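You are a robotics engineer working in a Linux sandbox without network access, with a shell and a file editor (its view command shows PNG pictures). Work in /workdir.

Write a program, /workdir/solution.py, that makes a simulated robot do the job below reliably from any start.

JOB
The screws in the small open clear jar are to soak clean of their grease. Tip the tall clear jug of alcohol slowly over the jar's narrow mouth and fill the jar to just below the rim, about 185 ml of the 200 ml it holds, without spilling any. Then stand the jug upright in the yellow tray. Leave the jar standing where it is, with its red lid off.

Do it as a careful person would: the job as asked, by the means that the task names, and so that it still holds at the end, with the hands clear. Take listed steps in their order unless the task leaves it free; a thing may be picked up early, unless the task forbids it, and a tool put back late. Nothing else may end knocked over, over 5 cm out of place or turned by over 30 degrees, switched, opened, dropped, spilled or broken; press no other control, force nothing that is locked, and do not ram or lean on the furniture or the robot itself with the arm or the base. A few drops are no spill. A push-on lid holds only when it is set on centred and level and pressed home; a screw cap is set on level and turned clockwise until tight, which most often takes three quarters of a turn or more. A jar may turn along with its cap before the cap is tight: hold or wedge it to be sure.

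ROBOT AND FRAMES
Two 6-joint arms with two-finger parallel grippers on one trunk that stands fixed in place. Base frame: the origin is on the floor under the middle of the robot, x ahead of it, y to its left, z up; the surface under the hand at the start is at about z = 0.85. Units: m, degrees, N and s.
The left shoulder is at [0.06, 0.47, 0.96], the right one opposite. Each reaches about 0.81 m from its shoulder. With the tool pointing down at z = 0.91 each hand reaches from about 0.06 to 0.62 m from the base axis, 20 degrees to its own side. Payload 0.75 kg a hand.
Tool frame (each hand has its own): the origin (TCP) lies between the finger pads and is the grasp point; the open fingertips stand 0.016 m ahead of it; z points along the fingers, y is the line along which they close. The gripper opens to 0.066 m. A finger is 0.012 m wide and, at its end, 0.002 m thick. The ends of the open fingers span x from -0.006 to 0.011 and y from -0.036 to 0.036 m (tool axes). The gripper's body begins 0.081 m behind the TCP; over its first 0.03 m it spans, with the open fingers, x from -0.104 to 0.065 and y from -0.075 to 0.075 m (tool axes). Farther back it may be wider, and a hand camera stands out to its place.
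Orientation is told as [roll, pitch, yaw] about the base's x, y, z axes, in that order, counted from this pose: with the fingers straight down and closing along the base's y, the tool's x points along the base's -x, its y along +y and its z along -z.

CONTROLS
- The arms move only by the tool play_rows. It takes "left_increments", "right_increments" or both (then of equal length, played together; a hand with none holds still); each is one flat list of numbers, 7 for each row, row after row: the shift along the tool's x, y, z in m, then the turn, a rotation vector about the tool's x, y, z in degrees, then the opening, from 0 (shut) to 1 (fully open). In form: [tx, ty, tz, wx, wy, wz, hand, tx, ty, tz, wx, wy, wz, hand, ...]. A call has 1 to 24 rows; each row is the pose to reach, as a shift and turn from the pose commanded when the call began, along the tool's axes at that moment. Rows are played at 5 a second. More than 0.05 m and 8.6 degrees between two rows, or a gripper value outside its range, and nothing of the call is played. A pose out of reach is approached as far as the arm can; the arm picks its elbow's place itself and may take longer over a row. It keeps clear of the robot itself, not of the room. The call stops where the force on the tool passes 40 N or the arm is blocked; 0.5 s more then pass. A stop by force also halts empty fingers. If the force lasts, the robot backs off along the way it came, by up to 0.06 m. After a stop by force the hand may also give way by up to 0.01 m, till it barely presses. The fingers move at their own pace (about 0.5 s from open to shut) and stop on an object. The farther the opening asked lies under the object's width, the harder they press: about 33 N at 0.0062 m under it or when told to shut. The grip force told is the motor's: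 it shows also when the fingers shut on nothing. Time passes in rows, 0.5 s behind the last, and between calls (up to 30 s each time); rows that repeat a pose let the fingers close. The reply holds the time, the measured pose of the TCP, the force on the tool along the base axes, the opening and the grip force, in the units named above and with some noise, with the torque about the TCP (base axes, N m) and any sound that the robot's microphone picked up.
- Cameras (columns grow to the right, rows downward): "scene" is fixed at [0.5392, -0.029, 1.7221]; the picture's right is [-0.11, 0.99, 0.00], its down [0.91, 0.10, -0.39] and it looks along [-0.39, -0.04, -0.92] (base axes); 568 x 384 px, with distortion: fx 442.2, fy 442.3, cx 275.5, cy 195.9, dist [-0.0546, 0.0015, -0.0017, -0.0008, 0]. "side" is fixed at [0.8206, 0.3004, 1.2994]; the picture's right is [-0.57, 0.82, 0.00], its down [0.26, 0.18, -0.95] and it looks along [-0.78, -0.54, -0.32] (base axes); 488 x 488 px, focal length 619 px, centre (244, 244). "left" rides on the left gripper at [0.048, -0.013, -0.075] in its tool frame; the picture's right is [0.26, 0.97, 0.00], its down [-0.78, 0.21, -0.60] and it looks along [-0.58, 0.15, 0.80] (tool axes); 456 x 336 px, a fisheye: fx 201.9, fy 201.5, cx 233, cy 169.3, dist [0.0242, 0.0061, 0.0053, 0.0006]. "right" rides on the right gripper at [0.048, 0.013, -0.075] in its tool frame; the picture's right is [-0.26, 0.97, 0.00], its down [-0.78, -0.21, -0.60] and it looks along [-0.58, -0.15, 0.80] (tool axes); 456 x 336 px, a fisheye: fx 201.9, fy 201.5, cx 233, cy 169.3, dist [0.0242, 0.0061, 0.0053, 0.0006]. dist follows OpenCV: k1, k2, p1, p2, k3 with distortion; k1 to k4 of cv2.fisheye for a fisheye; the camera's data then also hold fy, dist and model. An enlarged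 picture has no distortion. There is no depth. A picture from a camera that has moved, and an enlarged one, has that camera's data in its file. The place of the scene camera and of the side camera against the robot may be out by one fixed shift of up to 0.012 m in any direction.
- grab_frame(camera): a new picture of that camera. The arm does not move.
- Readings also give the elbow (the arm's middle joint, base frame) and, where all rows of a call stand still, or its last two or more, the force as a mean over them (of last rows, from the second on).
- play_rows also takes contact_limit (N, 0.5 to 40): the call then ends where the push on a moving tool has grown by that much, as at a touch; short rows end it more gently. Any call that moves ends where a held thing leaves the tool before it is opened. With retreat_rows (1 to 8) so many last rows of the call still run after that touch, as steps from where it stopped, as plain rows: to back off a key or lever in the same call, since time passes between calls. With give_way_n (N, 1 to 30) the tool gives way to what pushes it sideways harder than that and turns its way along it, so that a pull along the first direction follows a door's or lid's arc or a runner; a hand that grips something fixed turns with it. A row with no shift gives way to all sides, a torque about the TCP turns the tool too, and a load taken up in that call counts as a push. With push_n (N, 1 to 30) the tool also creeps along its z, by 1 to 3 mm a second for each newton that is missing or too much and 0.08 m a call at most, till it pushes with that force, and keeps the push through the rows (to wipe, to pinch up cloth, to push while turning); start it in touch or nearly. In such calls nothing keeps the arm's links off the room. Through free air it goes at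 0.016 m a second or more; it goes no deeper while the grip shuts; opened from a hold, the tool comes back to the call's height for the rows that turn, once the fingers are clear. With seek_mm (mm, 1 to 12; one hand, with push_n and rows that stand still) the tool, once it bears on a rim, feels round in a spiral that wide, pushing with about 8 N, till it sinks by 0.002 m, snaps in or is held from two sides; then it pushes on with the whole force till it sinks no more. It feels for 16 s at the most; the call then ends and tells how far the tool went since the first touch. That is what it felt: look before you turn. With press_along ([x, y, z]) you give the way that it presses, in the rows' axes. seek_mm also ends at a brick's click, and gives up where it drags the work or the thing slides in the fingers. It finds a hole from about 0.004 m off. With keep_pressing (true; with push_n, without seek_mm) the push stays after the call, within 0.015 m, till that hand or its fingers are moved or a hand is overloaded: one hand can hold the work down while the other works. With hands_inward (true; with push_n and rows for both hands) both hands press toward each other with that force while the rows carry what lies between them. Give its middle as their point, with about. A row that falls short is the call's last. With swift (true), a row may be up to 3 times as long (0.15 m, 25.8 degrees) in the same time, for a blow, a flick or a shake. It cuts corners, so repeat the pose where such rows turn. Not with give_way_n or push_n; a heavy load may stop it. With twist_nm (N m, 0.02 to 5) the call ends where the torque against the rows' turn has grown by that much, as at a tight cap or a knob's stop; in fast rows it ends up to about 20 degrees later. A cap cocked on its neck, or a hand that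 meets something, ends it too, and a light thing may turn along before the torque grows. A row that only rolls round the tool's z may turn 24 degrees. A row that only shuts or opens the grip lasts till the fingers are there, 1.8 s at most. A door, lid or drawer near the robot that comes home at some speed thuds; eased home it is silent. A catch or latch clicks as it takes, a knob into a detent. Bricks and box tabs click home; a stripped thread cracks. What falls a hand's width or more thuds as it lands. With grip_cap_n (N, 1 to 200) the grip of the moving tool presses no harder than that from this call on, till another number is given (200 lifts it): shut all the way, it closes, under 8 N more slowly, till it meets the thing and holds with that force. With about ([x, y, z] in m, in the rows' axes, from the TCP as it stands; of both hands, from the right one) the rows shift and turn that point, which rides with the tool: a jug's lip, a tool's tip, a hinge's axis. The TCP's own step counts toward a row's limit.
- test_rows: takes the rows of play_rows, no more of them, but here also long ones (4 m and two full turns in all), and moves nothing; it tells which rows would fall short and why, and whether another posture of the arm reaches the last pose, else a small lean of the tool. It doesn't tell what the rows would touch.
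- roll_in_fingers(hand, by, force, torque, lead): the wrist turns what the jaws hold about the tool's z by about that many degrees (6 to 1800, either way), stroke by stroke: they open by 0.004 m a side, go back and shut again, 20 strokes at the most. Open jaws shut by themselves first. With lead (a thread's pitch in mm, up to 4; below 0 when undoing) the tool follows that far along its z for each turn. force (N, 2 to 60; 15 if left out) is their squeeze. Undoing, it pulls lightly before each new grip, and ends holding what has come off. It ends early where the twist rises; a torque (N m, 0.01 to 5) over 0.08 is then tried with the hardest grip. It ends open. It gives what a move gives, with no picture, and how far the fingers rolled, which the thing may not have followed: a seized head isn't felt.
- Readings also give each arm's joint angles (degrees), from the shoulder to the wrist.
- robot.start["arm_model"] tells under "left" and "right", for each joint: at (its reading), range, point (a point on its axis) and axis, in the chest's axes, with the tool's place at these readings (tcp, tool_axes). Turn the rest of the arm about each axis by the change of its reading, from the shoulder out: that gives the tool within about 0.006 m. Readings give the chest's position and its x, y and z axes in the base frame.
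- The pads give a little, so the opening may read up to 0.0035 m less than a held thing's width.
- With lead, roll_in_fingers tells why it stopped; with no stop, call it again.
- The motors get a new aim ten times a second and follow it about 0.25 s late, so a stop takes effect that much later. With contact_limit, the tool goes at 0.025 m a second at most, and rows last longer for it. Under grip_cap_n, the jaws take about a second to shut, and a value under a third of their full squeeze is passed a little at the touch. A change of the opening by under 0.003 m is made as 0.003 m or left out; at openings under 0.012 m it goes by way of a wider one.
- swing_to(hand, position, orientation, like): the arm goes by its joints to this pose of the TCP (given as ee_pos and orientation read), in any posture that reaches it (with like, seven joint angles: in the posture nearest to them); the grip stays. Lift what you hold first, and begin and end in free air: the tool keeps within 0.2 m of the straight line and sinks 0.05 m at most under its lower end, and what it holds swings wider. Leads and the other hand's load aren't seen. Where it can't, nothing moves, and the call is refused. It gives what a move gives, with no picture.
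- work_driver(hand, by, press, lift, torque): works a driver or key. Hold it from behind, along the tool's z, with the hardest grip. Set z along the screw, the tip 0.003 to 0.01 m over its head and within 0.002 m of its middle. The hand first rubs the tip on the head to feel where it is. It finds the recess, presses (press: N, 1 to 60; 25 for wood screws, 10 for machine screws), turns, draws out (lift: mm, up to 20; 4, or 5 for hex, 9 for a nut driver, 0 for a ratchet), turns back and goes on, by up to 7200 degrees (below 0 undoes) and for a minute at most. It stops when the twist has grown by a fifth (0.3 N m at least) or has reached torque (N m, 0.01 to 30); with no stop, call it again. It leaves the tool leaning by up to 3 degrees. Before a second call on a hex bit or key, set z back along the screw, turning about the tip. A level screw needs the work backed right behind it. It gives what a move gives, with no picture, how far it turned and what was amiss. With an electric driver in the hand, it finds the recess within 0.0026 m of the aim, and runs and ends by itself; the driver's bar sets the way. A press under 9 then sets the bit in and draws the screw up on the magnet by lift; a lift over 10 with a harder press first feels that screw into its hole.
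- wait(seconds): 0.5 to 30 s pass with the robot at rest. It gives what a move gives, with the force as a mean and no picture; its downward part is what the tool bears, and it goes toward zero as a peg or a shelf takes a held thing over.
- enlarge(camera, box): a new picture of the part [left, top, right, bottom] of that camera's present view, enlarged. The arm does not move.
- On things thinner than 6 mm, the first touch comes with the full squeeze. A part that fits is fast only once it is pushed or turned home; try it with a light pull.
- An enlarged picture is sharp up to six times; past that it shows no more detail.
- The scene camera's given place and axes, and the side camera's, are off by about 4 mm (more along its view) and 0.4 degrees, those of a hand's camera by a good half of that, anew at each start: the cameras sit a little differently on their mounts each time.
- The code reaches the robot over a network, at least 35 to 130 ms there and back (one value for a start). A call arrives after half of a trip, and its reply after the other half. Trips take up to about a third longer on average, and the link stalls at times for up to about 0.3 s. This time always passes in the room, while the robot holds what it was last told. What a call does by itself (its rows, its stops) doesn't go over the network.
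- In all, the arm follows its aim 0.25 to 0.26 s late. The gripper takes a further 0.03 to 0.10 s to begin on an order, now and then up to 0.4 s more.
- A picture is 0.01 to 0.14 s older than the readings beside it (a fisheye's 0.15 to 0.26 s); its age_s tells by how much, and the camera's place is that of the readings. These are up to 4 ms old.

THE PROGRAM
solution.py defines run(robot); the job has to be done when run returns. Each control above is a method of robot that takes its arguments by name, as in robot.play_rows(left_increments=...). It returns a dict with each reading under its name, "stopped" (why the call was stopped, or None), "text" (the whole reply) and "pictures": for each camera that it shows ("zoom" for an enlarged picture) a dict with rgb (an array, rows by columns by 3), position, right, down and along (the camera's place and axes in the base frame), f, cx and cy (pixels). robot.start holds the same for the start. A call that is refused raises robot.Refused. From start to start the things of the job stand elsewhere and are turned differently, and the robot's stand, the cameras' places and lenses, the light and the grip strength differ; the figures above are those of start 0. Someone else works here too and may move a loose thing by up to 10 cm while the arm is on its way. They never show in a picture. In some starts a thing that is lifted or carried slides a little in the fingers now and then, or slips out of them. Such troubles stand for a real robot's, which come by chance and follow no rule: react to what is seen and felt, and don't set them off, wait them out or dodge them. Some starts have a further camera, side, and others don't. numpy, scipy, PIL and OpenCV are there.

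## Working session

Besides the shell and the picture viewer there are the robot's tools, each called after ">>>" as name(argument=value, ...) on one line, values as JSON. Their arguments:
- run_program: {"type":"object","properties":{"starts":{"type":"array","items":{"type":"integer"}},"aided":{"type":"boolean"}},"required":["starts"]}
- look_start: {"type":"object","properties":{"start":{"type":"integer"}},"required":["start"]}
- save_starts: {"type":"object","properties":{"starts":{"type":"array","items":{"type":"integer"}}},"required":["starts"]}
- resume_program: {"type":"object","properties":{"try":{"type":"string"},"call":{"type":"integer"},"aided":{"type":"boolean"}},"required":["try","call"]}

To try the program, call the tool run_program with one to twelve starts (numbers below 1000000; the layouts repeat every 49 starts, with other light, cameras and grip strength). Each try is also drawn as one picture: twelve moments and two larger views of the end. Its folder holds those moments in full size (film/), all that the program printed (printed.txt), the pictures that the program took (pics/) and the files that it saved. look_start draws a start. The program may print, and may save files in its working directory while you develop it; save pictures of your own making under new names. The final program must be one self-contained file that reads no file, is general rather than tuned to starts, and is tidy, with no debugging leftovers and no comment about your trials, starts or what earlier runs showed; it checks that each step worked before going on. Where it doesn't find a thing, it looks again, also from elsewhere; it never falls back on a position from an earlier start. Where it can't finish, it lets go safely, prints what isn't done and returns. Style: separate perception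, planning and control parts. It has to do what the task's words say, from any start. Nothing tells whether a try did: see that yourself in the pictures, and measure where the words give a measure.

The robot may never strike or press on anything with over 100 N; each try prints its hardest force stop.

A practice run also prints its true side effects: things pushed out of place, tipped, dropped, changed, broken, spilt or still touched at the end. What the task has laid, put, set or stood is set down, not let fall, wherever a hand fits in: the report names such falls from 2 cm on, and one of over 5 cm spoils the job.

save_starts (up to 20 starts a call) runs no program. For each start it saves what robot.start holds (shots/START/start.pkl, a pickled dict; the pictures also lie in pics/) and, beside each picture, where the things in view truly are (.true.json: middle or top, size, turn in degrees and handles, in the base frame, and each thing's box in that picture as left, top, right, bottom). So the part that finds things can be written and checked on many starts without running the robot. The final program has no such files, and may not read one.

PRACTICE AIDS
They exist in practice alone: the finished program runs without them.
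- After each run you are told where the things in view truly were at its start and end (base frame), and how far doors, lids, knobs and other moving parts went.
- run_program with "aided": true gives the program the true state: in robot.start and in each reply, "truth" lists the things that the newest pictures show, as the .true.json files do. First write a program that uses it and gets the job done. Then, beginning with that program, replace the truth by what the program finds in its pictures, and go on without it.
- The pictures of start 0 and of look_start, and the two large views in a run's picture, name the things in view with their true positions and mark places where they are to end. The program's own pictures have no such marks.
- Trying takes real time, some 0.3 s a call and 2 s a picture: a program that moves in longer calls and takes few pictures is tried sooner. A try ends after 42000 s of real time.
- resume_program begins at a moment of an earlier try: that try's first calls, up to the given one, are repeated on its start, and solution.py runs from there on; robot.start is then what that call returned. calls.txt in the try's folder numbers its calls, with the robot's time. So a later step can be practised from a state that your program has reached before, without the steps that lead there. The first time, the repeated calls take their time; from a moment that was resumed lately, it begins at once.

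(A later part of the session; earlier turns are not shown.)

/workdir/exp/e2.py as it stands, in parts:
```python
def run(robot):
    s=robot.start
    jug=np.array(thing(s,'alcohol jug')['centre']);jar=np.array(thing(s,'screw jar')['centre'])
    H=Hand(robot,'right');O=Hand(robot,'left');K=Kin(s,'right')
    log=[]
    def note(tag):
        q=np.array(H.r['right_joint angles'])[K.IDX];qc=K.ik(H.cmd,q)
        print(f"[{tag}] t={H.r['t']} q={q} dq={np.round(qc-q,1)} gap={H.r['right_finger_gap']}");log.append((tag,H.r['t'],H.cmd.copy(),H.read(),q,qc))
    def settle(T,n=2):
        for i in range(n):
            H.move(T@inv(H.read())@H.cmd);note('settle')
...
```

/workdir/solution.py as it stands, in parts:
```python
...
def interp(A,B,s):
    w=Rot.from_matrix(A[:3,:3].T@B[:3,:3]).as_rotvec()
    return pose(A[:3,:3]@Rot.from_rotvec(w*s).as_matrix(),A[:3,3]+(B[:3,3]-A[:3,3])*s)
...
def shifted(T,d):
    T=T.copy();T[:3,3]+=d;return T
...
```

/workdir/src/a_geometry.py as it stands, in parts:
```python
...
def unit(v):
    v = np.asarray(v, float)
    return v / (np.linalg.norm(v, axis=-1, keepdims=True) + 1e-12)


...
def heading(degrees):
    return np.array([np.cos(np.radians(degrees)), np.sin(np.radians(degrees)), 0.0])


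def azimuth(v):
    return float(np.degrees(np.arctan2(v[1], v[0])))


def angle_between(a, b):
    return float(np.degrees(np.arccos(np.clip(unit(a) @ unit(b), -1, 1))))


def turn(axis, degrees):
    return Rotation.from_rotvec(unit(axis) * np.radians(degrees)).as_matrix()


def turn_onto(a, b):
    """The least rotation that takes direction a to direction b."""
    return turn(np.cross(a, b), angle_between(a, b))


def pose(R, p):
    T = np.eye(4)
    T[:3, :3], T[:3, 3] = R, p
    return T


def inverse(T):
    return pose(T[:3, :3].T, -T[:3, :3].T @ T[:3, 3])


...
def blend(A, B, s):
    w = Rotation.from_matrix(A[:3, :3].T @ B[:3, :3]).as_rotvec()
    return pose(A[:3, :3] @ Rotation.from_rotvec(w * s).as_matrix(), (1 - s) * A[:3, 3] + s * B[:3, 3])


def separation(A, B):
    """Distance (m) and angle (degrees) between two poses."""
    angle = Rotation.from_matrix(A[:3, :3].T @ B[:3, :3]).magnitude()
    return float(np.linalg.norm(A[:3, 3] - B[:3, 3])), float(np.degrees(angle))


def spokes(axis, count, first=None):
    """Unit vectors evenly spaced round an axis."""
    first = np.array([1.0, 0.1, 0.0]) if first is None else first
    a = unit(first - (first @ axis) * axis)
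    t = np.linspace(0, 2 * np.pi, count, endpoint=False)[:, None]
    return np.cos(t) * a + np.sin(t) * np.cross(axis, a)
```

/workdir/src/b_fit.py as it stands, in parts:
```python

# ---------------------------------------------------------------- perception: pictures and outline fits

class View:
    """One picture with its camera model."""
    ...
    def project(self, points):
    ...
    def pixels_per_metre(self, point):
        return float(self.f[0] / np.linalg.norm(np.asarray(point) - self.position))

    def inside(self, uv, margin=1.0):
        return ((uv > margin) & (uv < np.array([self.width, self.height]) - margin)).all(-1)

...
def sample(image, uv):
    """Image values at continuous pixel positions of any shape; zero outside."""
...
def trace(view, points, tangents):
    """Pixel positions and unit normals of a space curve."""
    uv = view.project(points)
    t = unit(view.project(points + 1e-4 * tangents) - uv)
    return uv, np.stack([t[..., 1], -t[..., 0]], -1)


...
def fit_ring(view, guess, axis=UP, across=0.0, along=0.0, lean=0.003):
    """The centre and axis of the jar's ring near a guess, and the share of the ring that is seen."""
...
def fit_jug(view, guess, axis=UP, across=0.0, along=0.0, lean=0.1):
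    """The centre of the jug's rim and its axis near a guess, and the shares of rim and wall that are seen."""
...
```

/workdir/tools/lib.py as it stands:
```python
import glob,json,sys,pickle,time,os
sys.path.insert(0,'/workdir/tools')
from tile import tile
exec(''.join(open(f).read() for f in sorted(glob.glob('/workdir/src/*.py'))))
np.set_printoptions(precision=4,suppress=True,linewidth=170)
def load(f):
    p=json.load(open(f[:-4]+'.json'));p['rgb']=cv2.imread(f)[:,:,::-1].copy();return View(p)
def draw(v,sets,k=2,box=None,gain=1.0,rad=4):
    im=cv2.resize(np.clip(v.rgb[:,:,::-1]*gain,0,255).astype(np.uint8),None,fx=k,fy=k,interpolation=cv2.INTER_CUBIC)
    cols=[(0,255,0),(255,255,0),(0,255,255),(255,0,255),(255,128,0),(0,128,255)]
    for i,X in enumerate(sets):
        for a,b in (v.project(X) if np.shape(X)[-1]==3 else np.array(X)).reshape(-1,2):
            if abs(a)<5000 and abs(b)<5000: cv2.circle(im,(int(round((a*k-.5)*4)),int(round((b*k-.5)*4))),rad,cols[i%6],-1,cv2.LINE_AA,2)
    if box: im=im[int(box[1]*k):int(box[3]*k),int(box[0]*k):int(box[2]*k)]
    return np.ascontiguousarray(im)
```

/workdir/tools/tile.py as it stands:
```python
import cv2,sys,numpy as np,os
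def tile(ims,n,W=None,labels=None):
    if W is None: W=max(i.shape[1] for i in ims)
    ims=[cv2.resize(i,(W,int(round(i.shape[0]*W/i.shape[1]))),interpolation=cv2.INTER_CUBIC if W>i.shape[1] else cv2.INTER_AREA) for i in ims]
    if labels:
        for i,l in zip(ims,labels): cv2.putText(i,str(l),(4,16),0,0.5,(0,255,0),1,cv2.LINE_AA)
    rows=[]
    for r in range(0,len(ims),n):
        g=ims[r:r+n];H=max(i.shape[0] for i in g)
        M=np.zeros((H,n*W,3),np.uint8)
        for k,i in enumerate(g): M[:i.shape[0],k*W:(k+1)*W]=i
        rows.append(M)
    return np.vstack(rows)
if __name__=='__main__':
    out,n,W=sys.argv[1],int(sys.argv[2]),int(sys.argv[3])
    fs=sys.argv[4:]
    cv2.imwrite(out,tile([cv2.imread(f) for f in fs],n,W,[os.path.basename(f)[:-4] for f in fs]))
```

View /workdir/my/a.png

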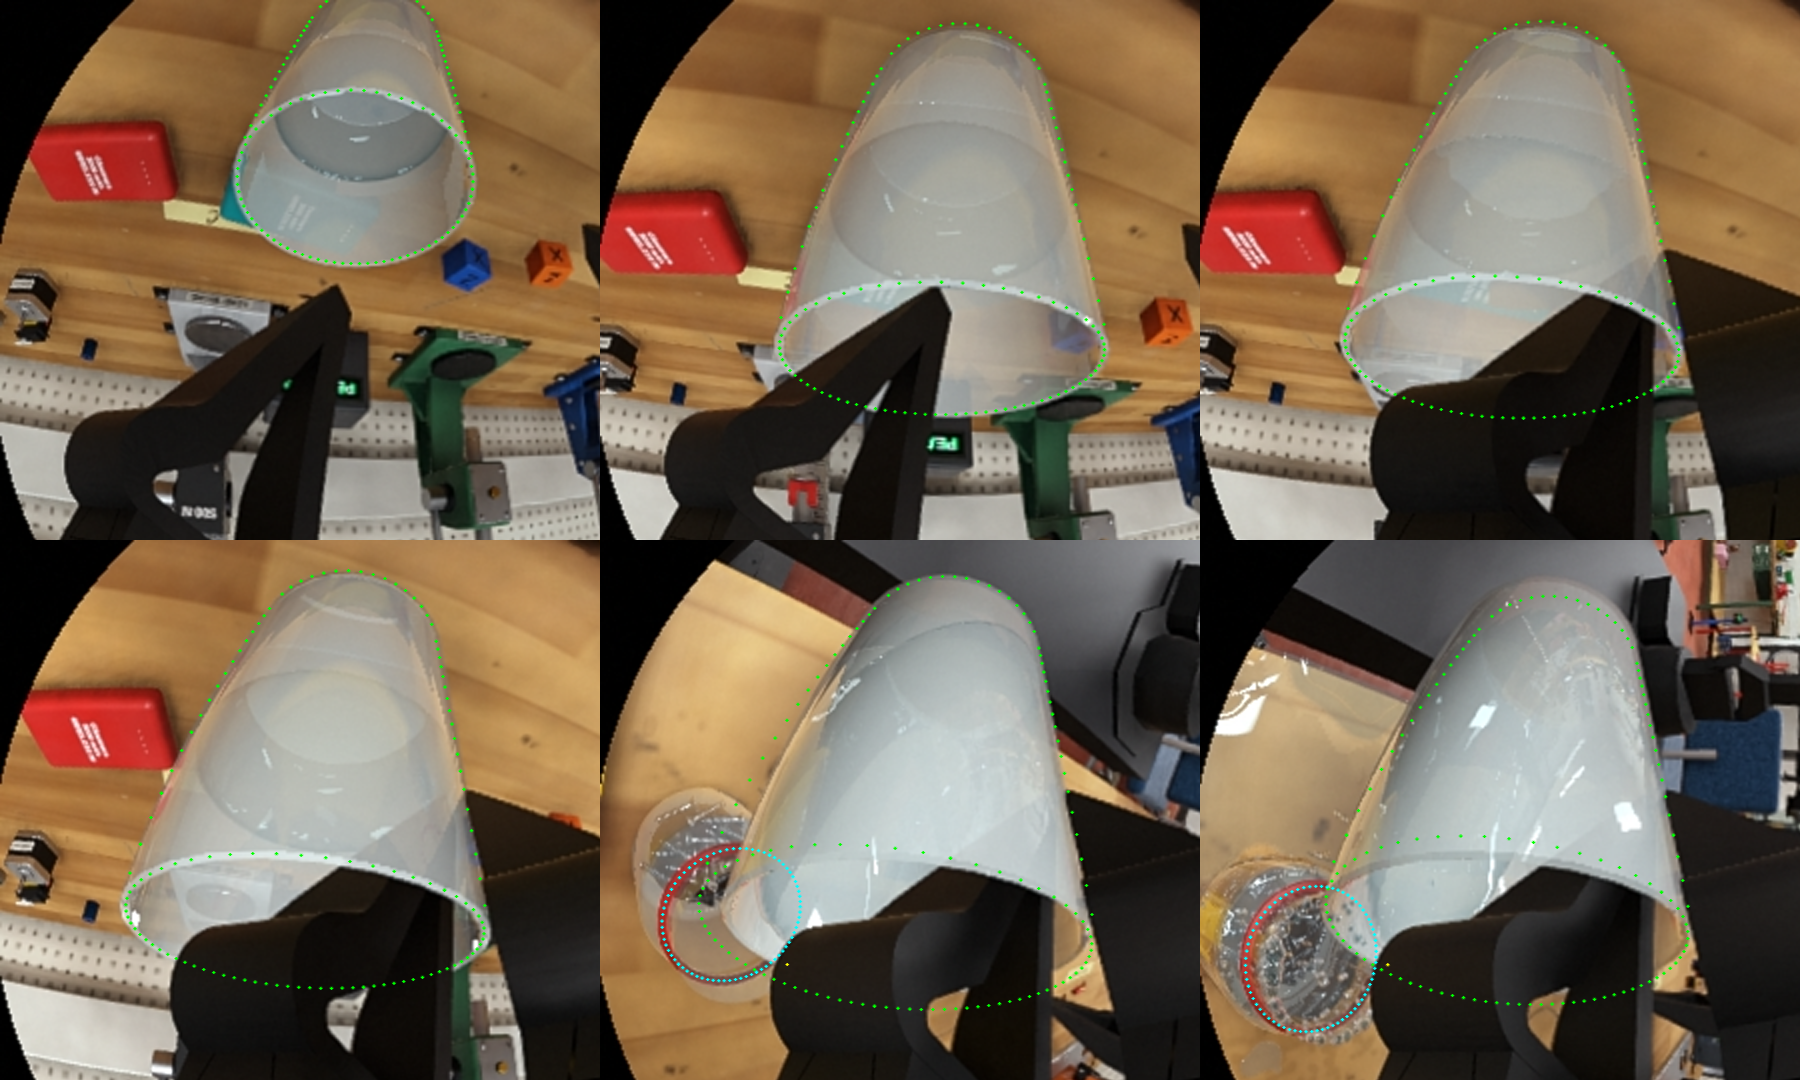

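```bash
cd /workdir; cat > src/e_kinematics.py <<'E'

# ---------------------------------------------------------------- planning: the arms' geometry

class Linkage:
    """Closed-form kinematics of one arm: waist, shoulder, elbow, forearm roll, wrist bend, wrist turn (radians)."""

    def __init__(self, start, name):
        model = start["arm_model"][name]
        points = np.array(model["point"])
        self.name = name
        self.shoulder = np.array(start["chest position"]) + points[1]
        self.upper = float(np.linalg.norm(points[3] - points[1]))
        self.fore = float(np.linalg.norm(points[5] - points[3]))
        self.hand = float(np.linalg.norm(np.array(model["tcp"]) - points[5]))

    def wrist(self, T):
        return T[:3, 3] - self.hand * T[:3, 2]

    def joints(self, T):
        d = self.wrist(T) - self.shoulder
        span = np.linalg.norm(d)
        waist = np.arctan2(d[1], d[0])
        elbow = np.arccos(np.clip((span ** 2 - self.upper ** 2 - self.fore ** 2) / (2 * self.upper * self.fore), -1, 1))
        shoulder = np.arccos(d[2] / span) - np.arctan2(self.fore * np.sin(elbow), self.upper + self.fore * np.cos(elbow))
        out, left = np.array([np.cos(waist), np.sin(waist), 0]), np.array([-np.sin(waist), np.cos(waist), 0])
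        forearm = np.sin(shoulder + elbow) * out + np.cos(shoulder + elbow) * UP
        y, z = T[:3, 1], T[:3, 2]
        hinge = unit(np.cross(forearm, z))
        return np.array([waist, shoulder, elbow, np.arctan2(np.cross(left, hinge) @ forearm, left @ hinge),
                         np.arccos(np.clip(forearm @ z, -1, 1)), np.arctan2(np.cross(hinge, y) @ z, hinge @ y)])

    def tool(self, q):
        waist, shoulder, elbow, roll, bend, twist = q
        out, left = np.array([np.cos(waist), np.sin(waist), 0]), np.array([-np.sin(waist), np.cos(waist), 0])
        upper = np.sin(shoulder) * out + np.cos(shoulder) * UP
        forearm = np.sin(shoulder + elbow) * out + np.cos(shoulder + elbow) * UP
        hinge = np.cos(roll) * left + np.sin(roll) * np.cross(forearm, left)
        z = np.cos(bend) * forearm + np.sin(bend) * np.cross(hinge, forearm)
        y = np.cos(twist) * hinge + np.sin(twist) * np.cross(z, hinge)
        return pose(np.column_stack([np.cross(y, z), y, z]),
                    self.shoulder + self.upper * upper + self.fore * forearm + self.hand * z)

    def ease(self, T):
        """How far a pose stays inside the arm's limits, in degrees; below zero it is not to be used."""
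        waist, shoulder, elbow, roll, bend, twist = np.degrees(self.joints(T))
        return min(elbow - 22, 150 - elbow, 74 - shoulder, shoulder + 45, 118 - bend, bend - 15,
                   130 - abs(roll), 150 - abs(twist), 130 - abs(waist))

E
cat > src/g_arm.py <<'E'

# ---------------------------------------------------------------- control: one arm

ROWS_PER_SECOND, ROWS_PER_CALL = 5, 24
JOINT_PLAY = np.radians([0.2, 1.0, 0.4, 0.35, 0.35, 0.4])


class Arm:
    """Moves one arm along tool poses, leading each joint by what its friction and load hold back."""

    def __init__(self, robot, name):
        self.robot, self.name = robot, name
        self.links = Linkage(robot.start, name)
        self.opening = 1.0
        self.take_reading(robot.start)
        self.command = self.pose.copy()
        self.sag = np.radians([0.0, -0.7, 0.0, 0.0, 0.0, 0.0])
        self.play = JOINT_PLAY.copy()

    def take_reading(self, reply):
        R = Rotation.from_euler("xyz", reply[self.name + "_orientation"], degrees=True).as_matrix()
        self.pose = pose(R @ TOOL_DOWN, reply[self.name + "_ee_pos"])
        self.gap = reply[self.name + "_finger_gap"]
        self.force = np.array(reply[self.name + "_contact_force"])
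        self.time = reply["t"]

    def rows(self, commands):
        """The flat list of increments that leads from the present command through these."""
        back, flat = inverse(self.command), []
        for T in commands:
            D = back @ T
            flat += [*D[:3, 3], *Rotation.from_matrix(D[:3, :3]).as_rotvec(degrees=True), self.opening]
        return [float(x) for x in flat]

    def lead(self, poses):
        """The commands under which the tool should pass through these poses, and each joint's last sense."""
        held = self.links.joints(self.pose)
        offset = np.clip(self.links.joints(self.command) - held, self.sag - self.play, self.sag + self.play)
        commands, sense = [], np.zeros(6)
        for T in poses:
            wanted = self.links.joints(T)
            moving = np.abs(wanted - held) > np.radians(0.06)
            sense = np.where(moving, np.sign(wanted - held), sense)
            aim = np.where(sense != 0, self.sag + sense * self.play, offset)
            offset = offset + np.clip(aim - offset, -np.radians(1.3), np.radians(1.3))
            held = np.where(moving, wanted, held)
            commands.append(self.links.tool(held + offset))
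        return commands, sense

    def learn(self, before, sense):
        """Updates each joint's sag from how far it trails its command."""
        now = self.links.joints(self.pose)
        lag = self.links.joints(self.command) - now
        slid = (np.abs(now - before) > np.radians(0.15)) & (sense != 0)
        self.sag = np.where(slid, lag - sense * self.play, np.clip(self.sag, lag - self.play, lag + self.play))

    def follow(self, poses, **options):
        """Plays one pose a row; returns why the arm stopped short, or None."""
        for first in range(0, len(poses), ROWS_PER_CALL):
            before = self.links.joints(self.pose)
            commands, sense = self.lead(poses[first:first + ROWS_PER_CALL])
            reply = self.robot.play_rows(**{self.name + "_increments": self.rows(commands)}, **options)
            self.take_reading(reply)
            if reply["stopped"]:
                self.command = self.links.tool(self.links.joints(self.pose) + self.sag)
                return reply["stopped"]
            self.command = commands[-1]
            self.learn(before, sense)
        return None

    def move(self, T, speed=0.12, rate=25.0, **options):
        """A straight, eased move."""
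        distance, angle = separation(self.pose, T)
        count = max(2, int(np.ceil(1.5 * ROWS_PER_SECOND * max(distance / speed, angle / rate))))
        return self.follow([blend(self.pose, T, s) for s in eased(count)], **options)

    def grip(self, opening):
        self.opening = opening
        self.take_reading(self.robot.play_rows(**{self.name + "_increments": self.rows([self.command] * 3)}))

    def look(self):
        return View(self.robot.grab_frame(camera=self.name)["pictures"][self.name])


def eased(count):
    return 0.5 - 0.5 * np.cos(np.pi * np.arange(1, count + 1) / count)

E
cat > my/t2.py <<'E'
import sys;sys.path.insert(0,'/workdir/tools')
from lib import *
s=pickle.load(open('shots/0/start.pkl','rb'));L=Linkage(s,'right');print(L.shoulder,L.upper,L.fore,L.hand)
log=pickle.load(open('runs/005_start0/log.pkl','rb'))
for tag,t,C,R,q,qc in log[::7]:
    j=L.joints(R);print(tag,np.round(np.degrees(j)+[0,-11.25,11.25,0,0,0]-q,2),separation(L.tool(j),R))
# fill range: crop jug in side pictures
ims=[]
for k in range(39):
    s=pickle.load(open(f'shots/{k}/start.pkl','rb'));v=View(s['pictures']['side'])
    T={t['name']:t for f in glob.glob(f'shots/{k}/pics/*.true.json') for t in json.load(open(f))['things']}
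    c=np.array(T['alcohol jug']['centre']);u=v.project(c);h=0.085*v.pixels_per_metre(c)
    if u[1]+0.4*h>488:continue
    M=np.array([[100/h,0,75-u[0]*100/h],[0,100/h,100-u[1]*100/h]]);ims.append(cv2.warpAffine(v.rgb[:,:,::-1].astype(np.uint8),M,(150,200),flags=cv2.INTER_CUBIC));cv2.putText(ims[-1],str(k),(2,14),0,.5,(0,255,0))
cv2.imwrite('my/a.png',tile(ims,11))
E
python3 my/t2.py
```

```text
[ 0.0601 -0.47    0.9601] 0.305804921477729 0.29999881666433287 0.19980740727010102
above [-0.02 -0.11  0.07 -0.09 -0.08  0.1 ] (6.206335383118183e-17, 4.731258967974897e-15)
settle [ 0.01 -0.09  0.09  0.02  0.    0.05] (5.721958498152797e-17, 1.2009286672076503e-14)
wait [ 0.01 -0.08  0.08  0.09 -0.06 -0.07] (2.5589376332604516e-16, 6.163578385334202e-15)
54 [ 0.06 -0.06  0.05  0.01 -0.12  0.02] (5.721958498152797e-17, 1.058483487149833e-14)
wait [ 0.02 -0.08  0.08 -0.01 -0.09  0.01] (1.3877787807814457e-17, 1.2492792543227878e-14)
68 [ 0.04 -0.1   0.06  0.05 -0.14 -0.01] (1.0408340855860843e-16, 1.283215197499325e-14)
```

View /workdir/my/a.png

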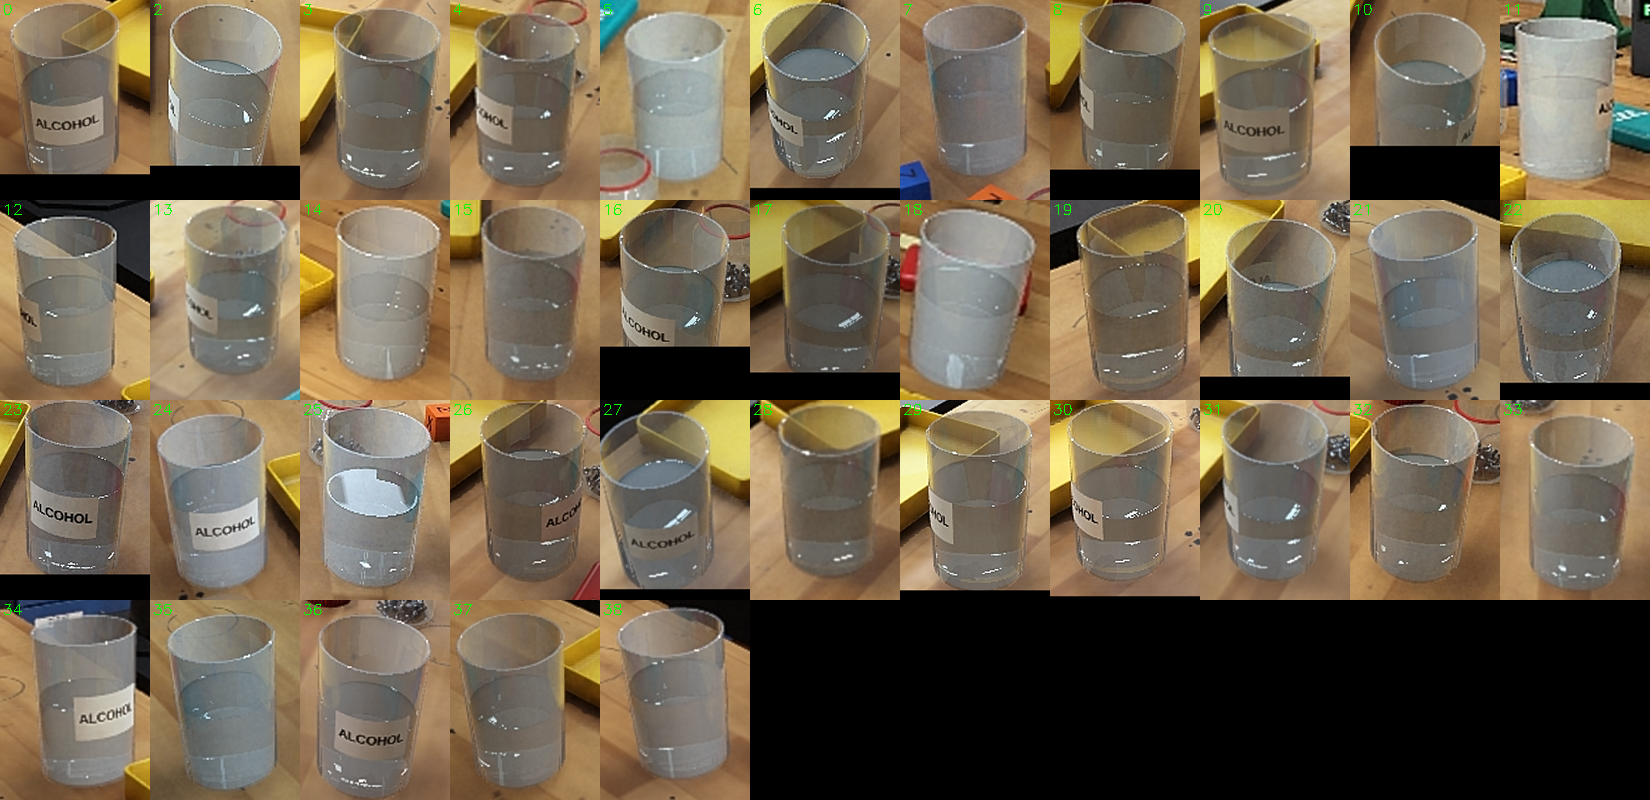

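```bash
cd /workdir; cat > src/c_liquid.py <<'E'

# ---------------------------------------------------------------- perception: liquid levels

JUG_DEPTH = 0.116


def jug_bore(depth):
    """The jug's inner radius at a depth below its rim."""
    return JUG_RIM_R - JUG_WALL - (JUG_RIM_R - JUG_FOOT_R) * depth / JUG_HEIGHT


def jug_volume(depth):
    """Millilitres in the upright jug when the surface lies at this depth below the rim."""
    a, b = jug_bore(depth), jug_bore(JUG_DEPTH)
    return 1e6 * np.pi * (JUG_DEPTH - depth) * (a * a + a * b + b * b) / 3


def jug_surface_scores(view, centre, axis, depths):
    """For each depth, how well the edge of a liquid surface there shows in the upright jug."""
    image = np.log(cv2.GaussianBlur(view.rgb, (0, 0), 0.8) + 20)
    s = spokes(axis, 90)
    points = centre - depths[:, None, None] * axis + jug_bore(depths)[:, None, None] * s
    uv, normals = trace(view, points, np.cross(axis, s))
    outward = normals * np.sign(((uv - uv.mean(1, keepdims=True)) * normals).sum(-1, keepdims=True))
    darker_inside = (sample(image, uv + 1.2 * outward) - sample(image, uv - 1.2 * outward))[..., 0]
    return (np.tanh(darker_inside / 0.06) * sample(view.lit(), uv)).mean(1)

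E
cat > my/t3.py <<'E'
import sys;sys.path.insert(0,'/workdir/tools')
from lib import *
for f,g in [('004_start0/pics/002',[0.435,-0.108,0.97]),('004_start0/pics/005',[0.435,-0.108,0.97]),('004_start0/pics/009',[0.436,-0.115,0.971]),('005_start0/pics/011',[0.431,-0.118,1.025])]:
    v=load(f'runs/{f}_right.png')
    c,a,q1,q2=fit_jug(v,np.array(g),UP,0.02,0.02)
    d=np.arange(0.02,0.1,0.0005);s=jug_surface_scores(v,c,a,d);i=s.argmax();print(d[i],jug_volume(d[i]),np.round(s[i-6:i+7],2),np.sort(s[abs(d-d[i])>0.004])[-1])
E
python3 my/t3.py
cat > exp/dev.py <<'E'

import time as _time, pickle as _pickle
np.set_printoptions(precision=4,suppress=True,linewidth=160)
class Logged:
    def __init__(s,robot): s._r=robot;s.start=robot.start;s.Refused=robot.Refused;s.n=0;s.t0=_time.time();s.f=open('timing.txt','w');s.last=robot.start
    def __getattr__(s,k):
        def call(**kw):
            t=_time.time();r=getattr(s._r,k)(**kw);s.n+=1;s.last=r
            s.f.write(f"{s.n} {k} {kw.get('camera','')} t={r.get('t')} real={_time.time()-t:.1f} total={_time.time()-s.t0:.0f}\n");s.f.flush()
            return r
        return call
def thing(r,name):
    for t in r.get('truth',[]):
        if t['name']==name: return t
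def mm(v): return np.round(np.asarray(v)*1000,1)
E
cat > exp/e3.py <<'E'
def grasp_pose(c,up,hd,side,lean,depth=0.016):
    t=heading(hd);y=np.cross(UP,t);n=-side*y
    z=-UP*np.cos(np.radians(lean))+t*np.sin(np.radians(lean))
    R=turn(np.cross(UP,n),2.4)@np.column_stack([np.cross(y,z),y,z]);A=turn_onto(UP,up)
    return pose(A@R,c+A@(n*(0.040-depth*0.042)-UP*depth))
def look_pose(cam,target,name):
    a=unit(np.array(target)-cam);y=unit(np.cross(UP,a));z=turn(y,36)@a
    R=np.column_stack([np.cross(y,z),y,z]);o=np.array([0.048,-0.013 if name=='left' else 0.013,-0.075])
    return pose(R,cam-R@o)
def vcap(th):
    d=np.linspace(0,JUG_DEPTH,200);r=jug_bore(d);a=np.clip((r[0]-d/np.tan(np.radians(th)))/r,-1,1)
    return np.trapezoid(r*r*(np.arccos(a)-a*np.sqrt(1-a*a)),d)*1e6
def tilt_for(V):
    t=np.arange(20,88,0.5);return float(np.interp(-V,[-vcap(a) for a in t],t))
def zoom(robot,cam,v,X,half):
    u=v.project(X);h=half*v.pixels_per_metre(X)
    u=np.clip(u,h,np.array([v.width,v.height])-h)
    return View(robot.enlarge(camera=cam,box=[int(u[0]-h),int(u[1]-h),int(u[0]+h),int(u[1]+h)])['pictures']['zoom'])
def run(robot):
    robot=Logged(robot);s=robot.start
    first=abs(s['pictures']['scene']['position'][0]-0.5392)<1e-3
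    RATE=1.5 if first else 3.0
    jug=np.array(thing(s,'alcohol jug')['centre'])+[0,0,0.06];ring=np.array(thing(s,'screw jar')['centre']);ring[2]=0.917
    H=Arm(robot,'right');O=Arm(robot,'left')
    def say(tag,T):
        print(tag,'t',H.time,'err',mm(H.pose[:3,3]-T[:3,3]),'%.1f'%separation(H.pose,T)[1],'sag',np.round(np.degrees(H.sag),1))
    O.move(look_pose(ring+[0,0.22,0.10],ring,'left'),0.25,40)
    vo=O.look();ro,ao,q=fit_ring(vo,ring,UP,0.04,0.03,0.1);print('obs ring',mm(ro-ring),ao,q)
    z=zoom(robot,'left',vo,ro,0.06);ro,ao,q=fit_ring(z,ro,ao,0.004,0.01,0.1);print('obs ring',mm(ro-ring),ao,q)
    hd=azimuth(jug-H.links.shoulder)
    T=shifted(grasp_pose(jug,UP,hd,-1,30),[0,0,0.06]);H.move(T,0.2,35);say('above',T)
    v=H.look();c,a,q1,q2=fit_jug(v,jug,UP,0.02,0.02);print('jug',mm(c-jug),a,q1,q2)
    d=np.arange(0.02,0.1,0.0005);sc=jug_surface_scores(v,c,a,d);V0=jug_volume(d[sc.argmax()]);print('V0',V0,sc.max())
    up=a
    T=grasp_pose(c,a,hd,-1,30);H.move(T,0.08);say('at',T)
    held=inverse(H.pose)@pose(turn_onto(UP,a),c)
    H.grip(0.0);print('gap',H.gap)
    T=shifted(H.pose,[0,0,0.06]);H.move(T,0.05);say('lift',T)
    v=H.look();J=H.pose@held;c,a,q1,q2=fit_jug(v,J[:3,3],J[:3,2],0.008,0.008);print('in hand',mm(c-J[:3,3]),a,q1,q2,thing(robot.last,'alcohol jug'))
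    x=c-H.pose[:3,3];x=unit(x-(x@a)*a);held=inverse(H.pose)@pose(np.column_stack([x,np.cross(a,x),a]),c)
    A=turn_onto(UP,up);p=A@heading(-25);l=np.cross(up,p)
    def tool(th,f,h):
        R=turn(l,th)@np.column_stack([p,l,up]);L=ring+f*p+(0.0155+h)*up
        return pose(R,L-R[:,0]*JUG_RIM_R)@inverse(held)
    def height(th,f,c=0.005):
        al=np.radians(90-th-2.4);return (0.025+f)*np.tan(al)+c/np.cos(al)
    def state():
        J=H.pose@held;a=J[:3,2];L=J[:3,3]+JUG_RIM_R*unit(-up+(a@up)*a);d=L-ring
        return 'tilt %.1f lip'%angle_between(a,up),mm([d@p,d@l,d@up-0.0155])
    T=tool(0,-0.06,0.145);H.move(shifted(H.pose,[0,0,0.05]),0.08);H.move(T,0.12);say('near',T)
    T=tool(30,-0.045,0.07);H.move(T,0.08,20);say('30',T)
    v=H.look();r,n,q=fit_ring(v,ring,up,0.025,0.025,0.1);print('ring',mm(r-ring),n,q);ring=fit_ring(v,r,up)[0]
    F=0.005;t1=tilt_for(V0)-5;tend=tilt_for(V0-160)+1.5;print('start',t1,'end',tend)
    T=tool(t1-3,F,height(t1-3,F)+0.012);H.move(T,0.06,12);say('over',T)
    v=H.look();r,n,q=fit_ring(v,ring,up,0.006,0.008);print('ring',mm(r-ring),q);ring=r;print(state())
    T=tool(t1,F,height(t1,F));H.move(T,0.03,6);say('low',T)
    v=H.look();r,n,q=fit_ring(v,ring,up);print('ring',mm(r-ring),q);ring=r;print(state())
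    zoom(robot,'left',vo,ro,0.06)
    th=t1
    while th<tend-0.05:
        n=7;nx=min(tend,th+RATE*2.0);P=[tool(a,F,height(a,F)) for a in np.linspace(th,nx,n+1)[1:]];th=nx
        H.follow(P);print(H.time,'aim %.1f'%th,mm(height(th,F)),state())
        zoom(robot,'left',vo,ro,0.06)
    for k in range(3):
        H.take_reading(robot.wait(seconds=1.5));zoom(robot,'left',vo,ro,0.06)
        v=H.look();r,n,q=fit_ring(v,ring,up);print('ring',mm(r-ring),q);ring=r;print(H.time,state(),thing(robot.last,'alcohol jug')['tilt'])
        if k<2:
            P=[tool(a,F,height(a,F)) for a in np.linspace(th,th+1.2,4)[1:]];th+=1.2;H.follow(P)
    H.follow([tool(a,F,height(a,F)) for a in th-12*eased(4)]);print(H.time,state())
    zoom(robot,'left',vo,ro,0.06)
    H.move(tool(0,-0.06,0.145),0.12,40)
    zoom(robot,'left',vo,ro,0.06);zoom(robot,'left',vo,ro,0.04)
    vs=View(s['pictures']['side'])
    if vs.inside(vs.project(ring)): zoom(robot,'side',vs,ring,0.05)
    v=H.look();J=H.pose@held;c,a,q1,q2=fit_jug(v,J[:3,3],J[:3,2],0.008,0.008);print('in hand',mm(c-J[:3,3]),a,J[:3,2],q1,q2)
    sc=jug_surface_scores(v,c,a,d);print('V1',jug_volume(d[sc.argmax()]),sc.max())
E
cat src/*.py exp/dev.py exp/e3.py > solution.py; python3 -c "import solution"
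```

```text
0.04750000000000003 272.7850612065675 [ 0.32  0.37  0.41  0.44  0.46  0.47  0.47  0.46  0.45  0.42  0.33  0.16 -0.02] 0.14174466
0.04850000000000003 268.48422040929023 [0.07 0.08 0.14 0.22 0.31 0.39 0.44 0.44 0.39 0.29 0.19 0.12 0.09] 0.09093448
0.053500000000000034 247.12501510466734 [0.08 0.08 0.09 0.11 0.12 0.14 0.16 0.16 0.14 0.11 0.09 0.05 0.02] 0.1548098
0.04900000000000003 266.3374311136189 [ 0.15  0.18  0.22  0.25  0.29  0.32  0.32  0.28  0.19  0.1   0.03 -0.02 -0.05] 0.07194557
```

>>> run_program(starts=[0,49], aided=true)

```text
start 0: the program ran to its end; ended at 59 s after 54 calls; force stops 0; side effects: spilled 3 ml, and the words allow no drop; alcohol jug is still touched; picture: runs/006_start0/film.png
truly, at the start (base frame, m): alcohol jug middle [0.435, -0.108, 0.91], turned 132.0 degrees; screw jar middle [0.347, 0.03, 0.891], turned -93.0 degrees; kitting tray floor top [0.275, -0.119, 0.853], turned -90.0 degrees; kitting tray middle [0.275, -0.119, 0.865], turned -90.0 degrees; lid middle [0.35, 0.25, 0.857], turned -90.0 degrees; test cube middle [0.55, 0.1, 0.865], turned -80.0 degrees; power bank middle [0.55, -0.27, 0.86], turned 10.0 degrees; test cube middle [0.58, 0.03, 0.865], turned -105.0 degrees; power bank middle [0.56, -0.12, 0.86], turned -10.0 degrees; battery drawer middle [0.39, -0.321, 0.743], slid to 0.0 (shut 0.0, open 0.32); hub bearing middle [0.58, 0.275, 0.875], slid to 0.0 (shut 0.0, open 0.006)
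truly, at the end (base frame, m): alcohol jug middle [0.247, 0.07, 1.003], turned 161.0 degrees; screw jar middle [0.347, 0.03, 0.891], turned -93.0 degrees; kitting tray floor top [0.275, -0.119, 0.853], turned -90.0 degrees; lid middle [0.35, 0.25, 0.857], turned -90.0 degrees; test cube middle [0.55, 0.1, 0.865], turned -80.0 degrees; test cube middle [0.58, 0.03, 0.865], turned -105.0 degrees; kitting tray middle [0.275, -0.119, 0.865], turned -90.0 degrees; power bank middle [0.56, -0.12, 0.86], turned -10.0 degrees; arbor press ram middle [0.77, 0.13, 1.041], slid to -0.0 (shut 0.0, open 0.06)
truly, parts that move: battery drawer slides from 0 (shut) to 320 (open) mm: 0 at the start, 0 to 0 on the way, 0 at the end; hub bearing slides from 0 (shut) to 6 (open) mm: 0 at the start, 0 to 0 on the way, 0 at the end; arbor press ram slides from 0 (shut) to 60 (open) mm: -0 at the start, -0 to -0 on the way, -0 at the end; load stand zero button slides from 0 (shut) to 3 (open) mm: -0 at the start, -0 to -0 on the way, -0 at the end; load stand ram slides from 0 (shut) to 60 (open) mm: -0 at the start, -0 to -0 on the way, -0 at the end; wheel drawer slides from 0 (shut) to 320 (open) mm: 0 at the start, 0 to 0 on the way, 0 at the end; load stand lever turns from 0 (shut) to 75 (open) degrees: -0 at the start, -0 to -0 on the way, -0 at the end; arbor press lever turns from 0 (shut) to 75 (open) degrees: -0 at the start, -0 to -0 on the way, -0 at the end
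obs ring [  8.1 -10.6   1.6] [-0.025   0.0091  0.9996] 0.75
obs ring [ 8.2 -4.   5.9] [-0.007   0.0081  0.9999] 1.0
above t 7.4 err [-1.5 -1.4  0.6] 0.3 sag [ 0.1 -0.3 -0.4 -0.4 -0.   0.2]
jug [2.6 7.9 2.7] [-0.051   0.0199  0.9985] 0.8888888888888888 0.9230769230769231
V0 270.6334299857603 0.49597025
at t 9.6 err [0.9 0.2 1.4] 0.2 sag [ 0.1 -0.3 -0.1 -0.4 -0.2  0.5]
gap 0.005
lift t 13.5 err [  0.1   0.5 -10.5] 1.2 sag [ 0.1 -1.4 -0.2 -0.4 -0.3 -0.1]
in hand [-3.1  1.   6. ] [-0.1425  0.0944  0.9853] 0.5138888888888888 0.9230769230769231 {'name': 'alcohol jug', 'centre': [0.439, -0.111, 0.964], 'size': [0.084, 0.082, 0.12], 'yaw': 135.0, 'tilt': 7, 'foot_top_z': [0.899, 1.029]}
near t 19.1 err [-1.2 -0.8  4.2] 0.7 sag [-0.2 -1.3  0.3  0.3 -1.  -0.1]
30 t 22.1 err [ 4.4 -0.   0.2] 1.0 sag [-0.  -1.1 -0.1  0.7 -0.   0.1]
ring [ 8.  10.3 -1.2] [-0.0613  0.0093  0.9981] 0.7638888888888888
start 46.612318118934404 end 70.79546269097797
over t 24.6 err [-0.3 -0.8 -0.2] 0.3 sag [-0.1 -1.  -0.2  1.  -0.1 -0. ]
ring [-2.3 -1.7 -5.3] 0.6111111111111112
('tilt 43.3 lip', array([ 6.9,  1.9, 53.2]))
low t 26.3 err [0.7 0.8 0.7] 0.3 sag [-0.1 -1.1  0.2  1.1 -0.   0. ]
ring [-2.5 -0.6 -0.4] 0.5416666666666666
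('tilt 46.5 lip', array([ 7.4,  2.5, 33.8]))
28.6 aim 49.6 29.8 ('tilt 49.8 lip', array([ 5.4, -0.8, 29. ]))
30.7 aim 52.6 27.1 ('tilt 52.6 lip', array([ 3.8,  1.8, 28. ]))
32.7 aim 55.6 24.6 ('tilt 55.6 lip', array([ 6.9, -1.4, 25.7]))
34.8 aim 58.6 22.3 ('tilt 58.4 lip', array([ 4.3,  0.4, 22. ]))
36.9 aim 61.6 20.2 ('tilt 61.9 lip', array([ 4.7,  0. , 21.2]))
38.9 aim 64.6 18.2 ('tilt 64.4 lip', array([ 5.4,  0.1, 17. ]))
41.0 aim 67.6 16.2 ('tilt 67.7 lip', array([ 4.8, -0.3, 16. ]))
43.0 aim 70.6 14.4 ('tilt 70.7 lip', array([ 6.1,  0.4, 15.3]))
45.0 aim 70.8 14.3 ('tilt 71.4 lip', array([ 1.6, -1.3,  9.4]))
ring [-3.8 -0.3 -2.4] 0.5694444444444444
47.2 ('tilt 71.5 lip', array([ 4.5,  0.6, 11.5])) 71
ring [-0.4 -0.1  1.5] 0.5833333333333334
50.6 ('tilt 71.9 lip', array([ 6.5,  2. , 13.3])) 72
ring [-0.2  0.3 -1.5] 0.4583333333333333
54.0 ('tilt 73.8 lip', array([ 3.8, -1.5, 12. ])) 74
55.5 ('tilt 61.1 lip', array([ 5.5,  0.5, 18.1]))
in hand [ 0.6 -0.2 -0.3] [-0.049   0.0209  0.9986] [-0.0498  0.0244  0.9985] 0.5277777777777778 0.8846153846153846
V1 92.56193903967909 0.26176384

start 49: the program ran to its end; ended at 49 s after 44 calls; force stops 0; side effects: spilled 19 ml or g; spilled 19 ml, and the words allow no drop; alcohol jug is still touched; something was spilt; picture: runs/006_start49/film.png
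truly, at the start (base frame, m): alcohol jug middle [0.435, -0.108, 0.91], turned 132.0 degrees; screw jar middle [0.347, 0.03, 0.891], turned -93.0 degrees; kitting tray floor top [0.275, -0.119, 0.853], turned -90.0 degrees; kitting tray middle [0.275, -0.119, 0.865], turned -90.0 degrees; lid middle [0.35, 0.25, 0.857], turned -90.0 degrees; test cube middle [0.55, 0.1, 0.865], turned -80.0 degrees; power bank middle [0.55, -0.27, 0.86], turned 10.0 degrees; test cube middle [0.58, 0.03, 0.865], turned -105.0 degrees; power bank middle [0.56, -0.12, 0.86], turned -10.0 degrees; hub bearing middle [0.58, 0.275, 0.875], slid to 0.0 (shut 0.0, open 0.006); wheel hub middle [0.58, 0.275, 0.861], turned -90.0 degrees
truly, at the end (base frame, m): alcohol jug middle [0.25, 0.074, 1.008], turned 165.0 degrees; screw jar middle [0.347, 0.03, 0.891], turned -93.0 degrees; kitting tray floor top [0.275, -0.119, 0.853], turned -90.0 degrees; lid middle [0.35, 0.25, 0.857], turned -90.0 degrees; test cube middle [0.55, 0.1, 0.865], turned -80.0 degrees; hub bearing middle [0.58, 0.275, 0.875], slid to 0.0 (shut 0.0, open 0.006); wheel hub middle [0.58, 0.275, 0.861], turned -90.0 degrees; test cube middle [0.58, 0.03, 0.865], turned -105.0 degrees; kitting tray middle [0.275, -0.119, 0.865], turned -90.0 degrees; hub bearing middle [0.56, 0.36, 0.875], slid to 0.0 (shut 0.0, open 0.006); wheel hub middle [0.56, 0.36, 0.861], turned -90.0 degrees; power bank middle [0.56, -0.12, 0.86], turned -10.0 degrees; arbor press ram middle [0.77, 0.13, 1.041], slid to -0.0 (shut 0.0, open 0.06); cable lug middle [0.562, 0.555, 0.856], turned -78.0 degrees
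truly, parts that move: hub bearing slides from 0 (shut) to 6 (open) mm: 0 at the start, 0 to 0 on the way, 0 at the end; arbor press ram slides from 0 (shut) to 60 (open) mm: -0 at the start, -0 to -0 on the way, -0 at the end; battery drawer slides from 0 (shut) to 320 (open) mm: 0 at the start, 0 to 0 on the way, 0 at the end; load stand ram slides from 0 (shut) to 60 (open) mm: -0 at the start, -0 to -0 on the way, -0 at the end; load stand lever turns from 0 (shut) to 75 (open) degrees: -0 at the start, -0 to -0 on the way, -0 at the end
obs ring [  6.3 -14.6  -0.1] [-0.0322  0.0128  0.9994] 0.7638888888888888
obs ring [ 6.6 -7.8  4.2] [-0.0113  0.008   0.9999] 1.0
above t 7.4 err [-1.8 -0.2  1.6] 0.3 sag [-0.  -0.4 -0.2 -0.4 -0.1  0.4]
jug [0.7 7.9 1.9] [-0.0536  0.0172  0.9984] 0.8055555555555556 0.8846153846153846
V0 238.64879541256167 0.37951458
at t 9.6 err [ 1.2 -0.4  0.8] 0.2 sag [ 0.  -0.4  0.  -0.2 -0.3  0.3]
gap 0.0068
lift t 13.5 err [-1.6 -0.3 -9.4] 1.0 sag [ 0.  -1.  -0.6 -0.5 -0.1  0.1]
in hand [-5. -3.  1.] [-0.0568  0.0386  0.9976] 0.5555555555555556 0.9807692307692307 {'name': 'alcohol jug', 'centre': [0.432, -0.112, 0.961], 'size': [0.084, 0.082, 0.12], 'yaw': 126.0, 'tilt': 1, 'foot_top_z': [0.9, 1.023]}
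near t 19.0 err [-1.4 -0.1  0.4] 0.5 sag [-0.3 -1.1 -0.2  0.  -0.5 -0.2]
30 t 22.0 err [5.  0.1 2. ] 1.3 sag [-0.1 -1.  -0.1  0.8  0.2  0.1]
ring [ 3.5 10.4  0.5] [-0.0478 -0.0021  0.9989] 1.0
start 50.68489329923886 end 74.62536357209541
over t 25.1 err [-0.4 -1.4 -0.3] 0.3 sag [-0.  -0.9 -0.3  0.8 -0.1  0. ]
ring [-2.3 -2.8 -6. ] 0.7916666666666666
('tilt 47.8 lip', array([ 6.4,  2.4, 49.1]))
low t 26.7 err [0.7 0.9 1.7] 0.5 sag [-0.  -0.9  0.1  0.8 -0.   0.3]
ring [-1.6 -0.  -1.5] 0.7083333333333334
('tilt 50.5 lip', array([ 7. ,  1.9, 32.1]))
28.8 aim 56.7 23.8 ('tilt 56.9 lip', array([ 4.4, -0.4, 22.8]))
30.8 aim 62.7 19.4 ('tilt 62.8 lip', array([ 5.3,  0. , 19. ]))
32.8 aim 68.7 15.6 ('tilt 68.6 lip', array([ 5.7,  1. , 17.8]))
34.9 aim 74.6 12.0 ('tilt 74.8 lip', array([ 4.5, -0.9, 11.2]))
ring [-4.2 -0.4 -0.8] 0.625
37.0 ('tilt 74.8 lip', array([ 8.3,  1.6, 12.3])) 69
ring [-0.7  0.   0.5] 0.6666666666666666
40.3 ('tilt 76.1 lip', array([4.7, 1. , 9.2])) 71
ring [ 0.1 -0.2  0.5] 0.6666666666666666
43.7 ('tilt 77.5 lip', array([ 4.8, -0.1, 10.5])) 72
45.2 ('tilt 64.8 lip', array([ 5.2,  0.8, 14.7]))
in hand [-2.1  3.   2.5] [-0.171  -0.0295  0.9848] [-0.0505  0.0231  0.9985] 0.6388888888888888 0.9230769230769231
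V1 94.50798820060153 0.26764354
```

```bash
cd /workdir; ls -la --time-style=full-iso runs/006_start*/{solution.py,printed.txt,film.png}; awk '{printf "%s %s %s %s %s | ", $1,substr($2,1,4),$(NF-2),$(NF-1),$NF; if(NR%3==0)print ""}' runs/006_start0/timing.txt; tail -1 runs/006_start49/timing.txt; cat > tools/zooms.py <<'E'
import sys,glob,cv2,os,numpy as np
sys.path.insert(0,'/workdir/tools')
from tile import tile
fs=[f for d in sys.argv[3:] for f in (sorted(glob.glob(d+'/pics/*zoom.png')) if os.path.isdir(d) else [d])]
ims=[]
for f in fs:
    i=cv2.imread(f)
    if i.shape[1]==456: i=i[::-1,::-1]
    ims.append(np.clip(i*(150/np.percentile(i,80)),0,255).astype(np.uint8))
cv2.imwrite('/workdir/my/a.png',tile(ims,int(sys.argv[1]),int(sys.argv[2]),[os.path.basename(f)[:3] for f in fs]))
E
python3 tools/zooms.py 5 380 runs/006_start0
```

```text
-rw-r--r-- 1 agent agent 1349975 1970-01-01 00:00:00.000000000 +0000 runs/006_start0/film.png
-rw-r--r-- 1 agent agent    2315 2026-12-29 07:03:31.925387933 +0000 runs/006_start0/printed.txt
-rw-r--r-- 1 agent agent   26781 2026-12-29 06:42:53.318078767 +0000 runs/006_start0/solution.py
-rw-r--r-- 1 agent agent 1239568 1970-01-01 00:00:00.000000000 +0000 runs/006_start49/film.png
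-rw-r--r-- 1 agent agent    1971 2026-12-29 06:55:56.557368727 +0000 runs/006_start49/printed.txt
-rw-r--r-- 1 agent agent   26781 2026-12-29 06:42:53.573009070 +0000 runs/006_start49/solution.py
1 play t=4.2 real=4.6 total=5 | 2 grab t=None real=1.0 total=6 | 3 enla t=None real=1.2 total=7 | 
4 play t=7.4 real=3.8 total=11 | 5 grab t=None real=1.5 total=12 | 6 play t=9.6 real=2.6 total=15 | 
7 play t=11.1 real=21.6 total=37 | 8 play t=13.5 real=12.3 total=49 | 9 grab t=None real=2.0 total=51 | 
10 play t=15.3 real=3.0 total=54 | 11 play t=19.1 real=6.6 total=61 | 12 play t=22.1 real=5.5 total=66 | 
13 grab t=None real=1.0 total=67 | 14 play t=24.6 real=21.8 total=89 | 15 grab t=None real=3.4 total=93 | 
16 play t=26.3 real=40.8 total=133 | 17 grab t=None real=3.7 total=137 | 18 enla t=None real=3.7 total=141 | 
19 play t=28.6 real=55.6 total=196 | 20 enla t=None real=3.3 total=200 | 21 play t=30.7 real=54.2 total=254 | 
22 enla t=None real=2.9 total=257 | 23 play t=32.7 real=50.5 total=307 | 24 enla t=None real=3.5 total=311 | 
25 play t=34.8 real=71.5 total=382 | 26 enla t=None real=4.9 total=387 | 27 play t=36.9 real=81.5 total=469 | 
28 enla t=None real=5.6 total=474 | 29 play t=38.9 real=77.0 total=551 | 30 enla t=None real=3.3 total=555 | 
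31 play t=41.0 real=71.4 total=626 | 32 enla t=None real=4.2 total=630 | 33 play t=43.0 real=75.6 total=706 | 
34 enla t=None real=6.1 total=712 | 35 play t=45.0 real=70.0 total=782 | 36 enla t=None real=4.8 total=787 | 
37 wait t=47.2 real=70.6 total=857 | 38 enla t=None real=3.8 total=861 | 39 grab t=None real=3.2 total=864 | 
40 play t=48.5 real=44.7 total=909 | 41 wait t=50.6 real=70.2 total=979 | 42 enla t=None real=4.6 total=984 | 
43 grab t=None real=3.7 total=987 | 44 play t=51.9 real=38.7 total=1026 | 45 wait t=54.0 real=66.0 total=1092 | 
46 enla t=None real=4.3 total=1096 | 47 grab t=None real=4.1 total=1101 | 48 play t=55.5 real=37.4 total=1138 | 
49 enla t=None real=3.8 total=1142 | 50 play t=58.8 real=85.1 total=1227 | 51 enla t=None real=2.7 total=1230 | 
52 enla t=None real=2.6 total=1232 | 53 enla t=None real=2.4 total=1235 | 54 grab t=None real=3.2 total=1238 | 
44 grab_frame right t=None real=3.0 total=782
```

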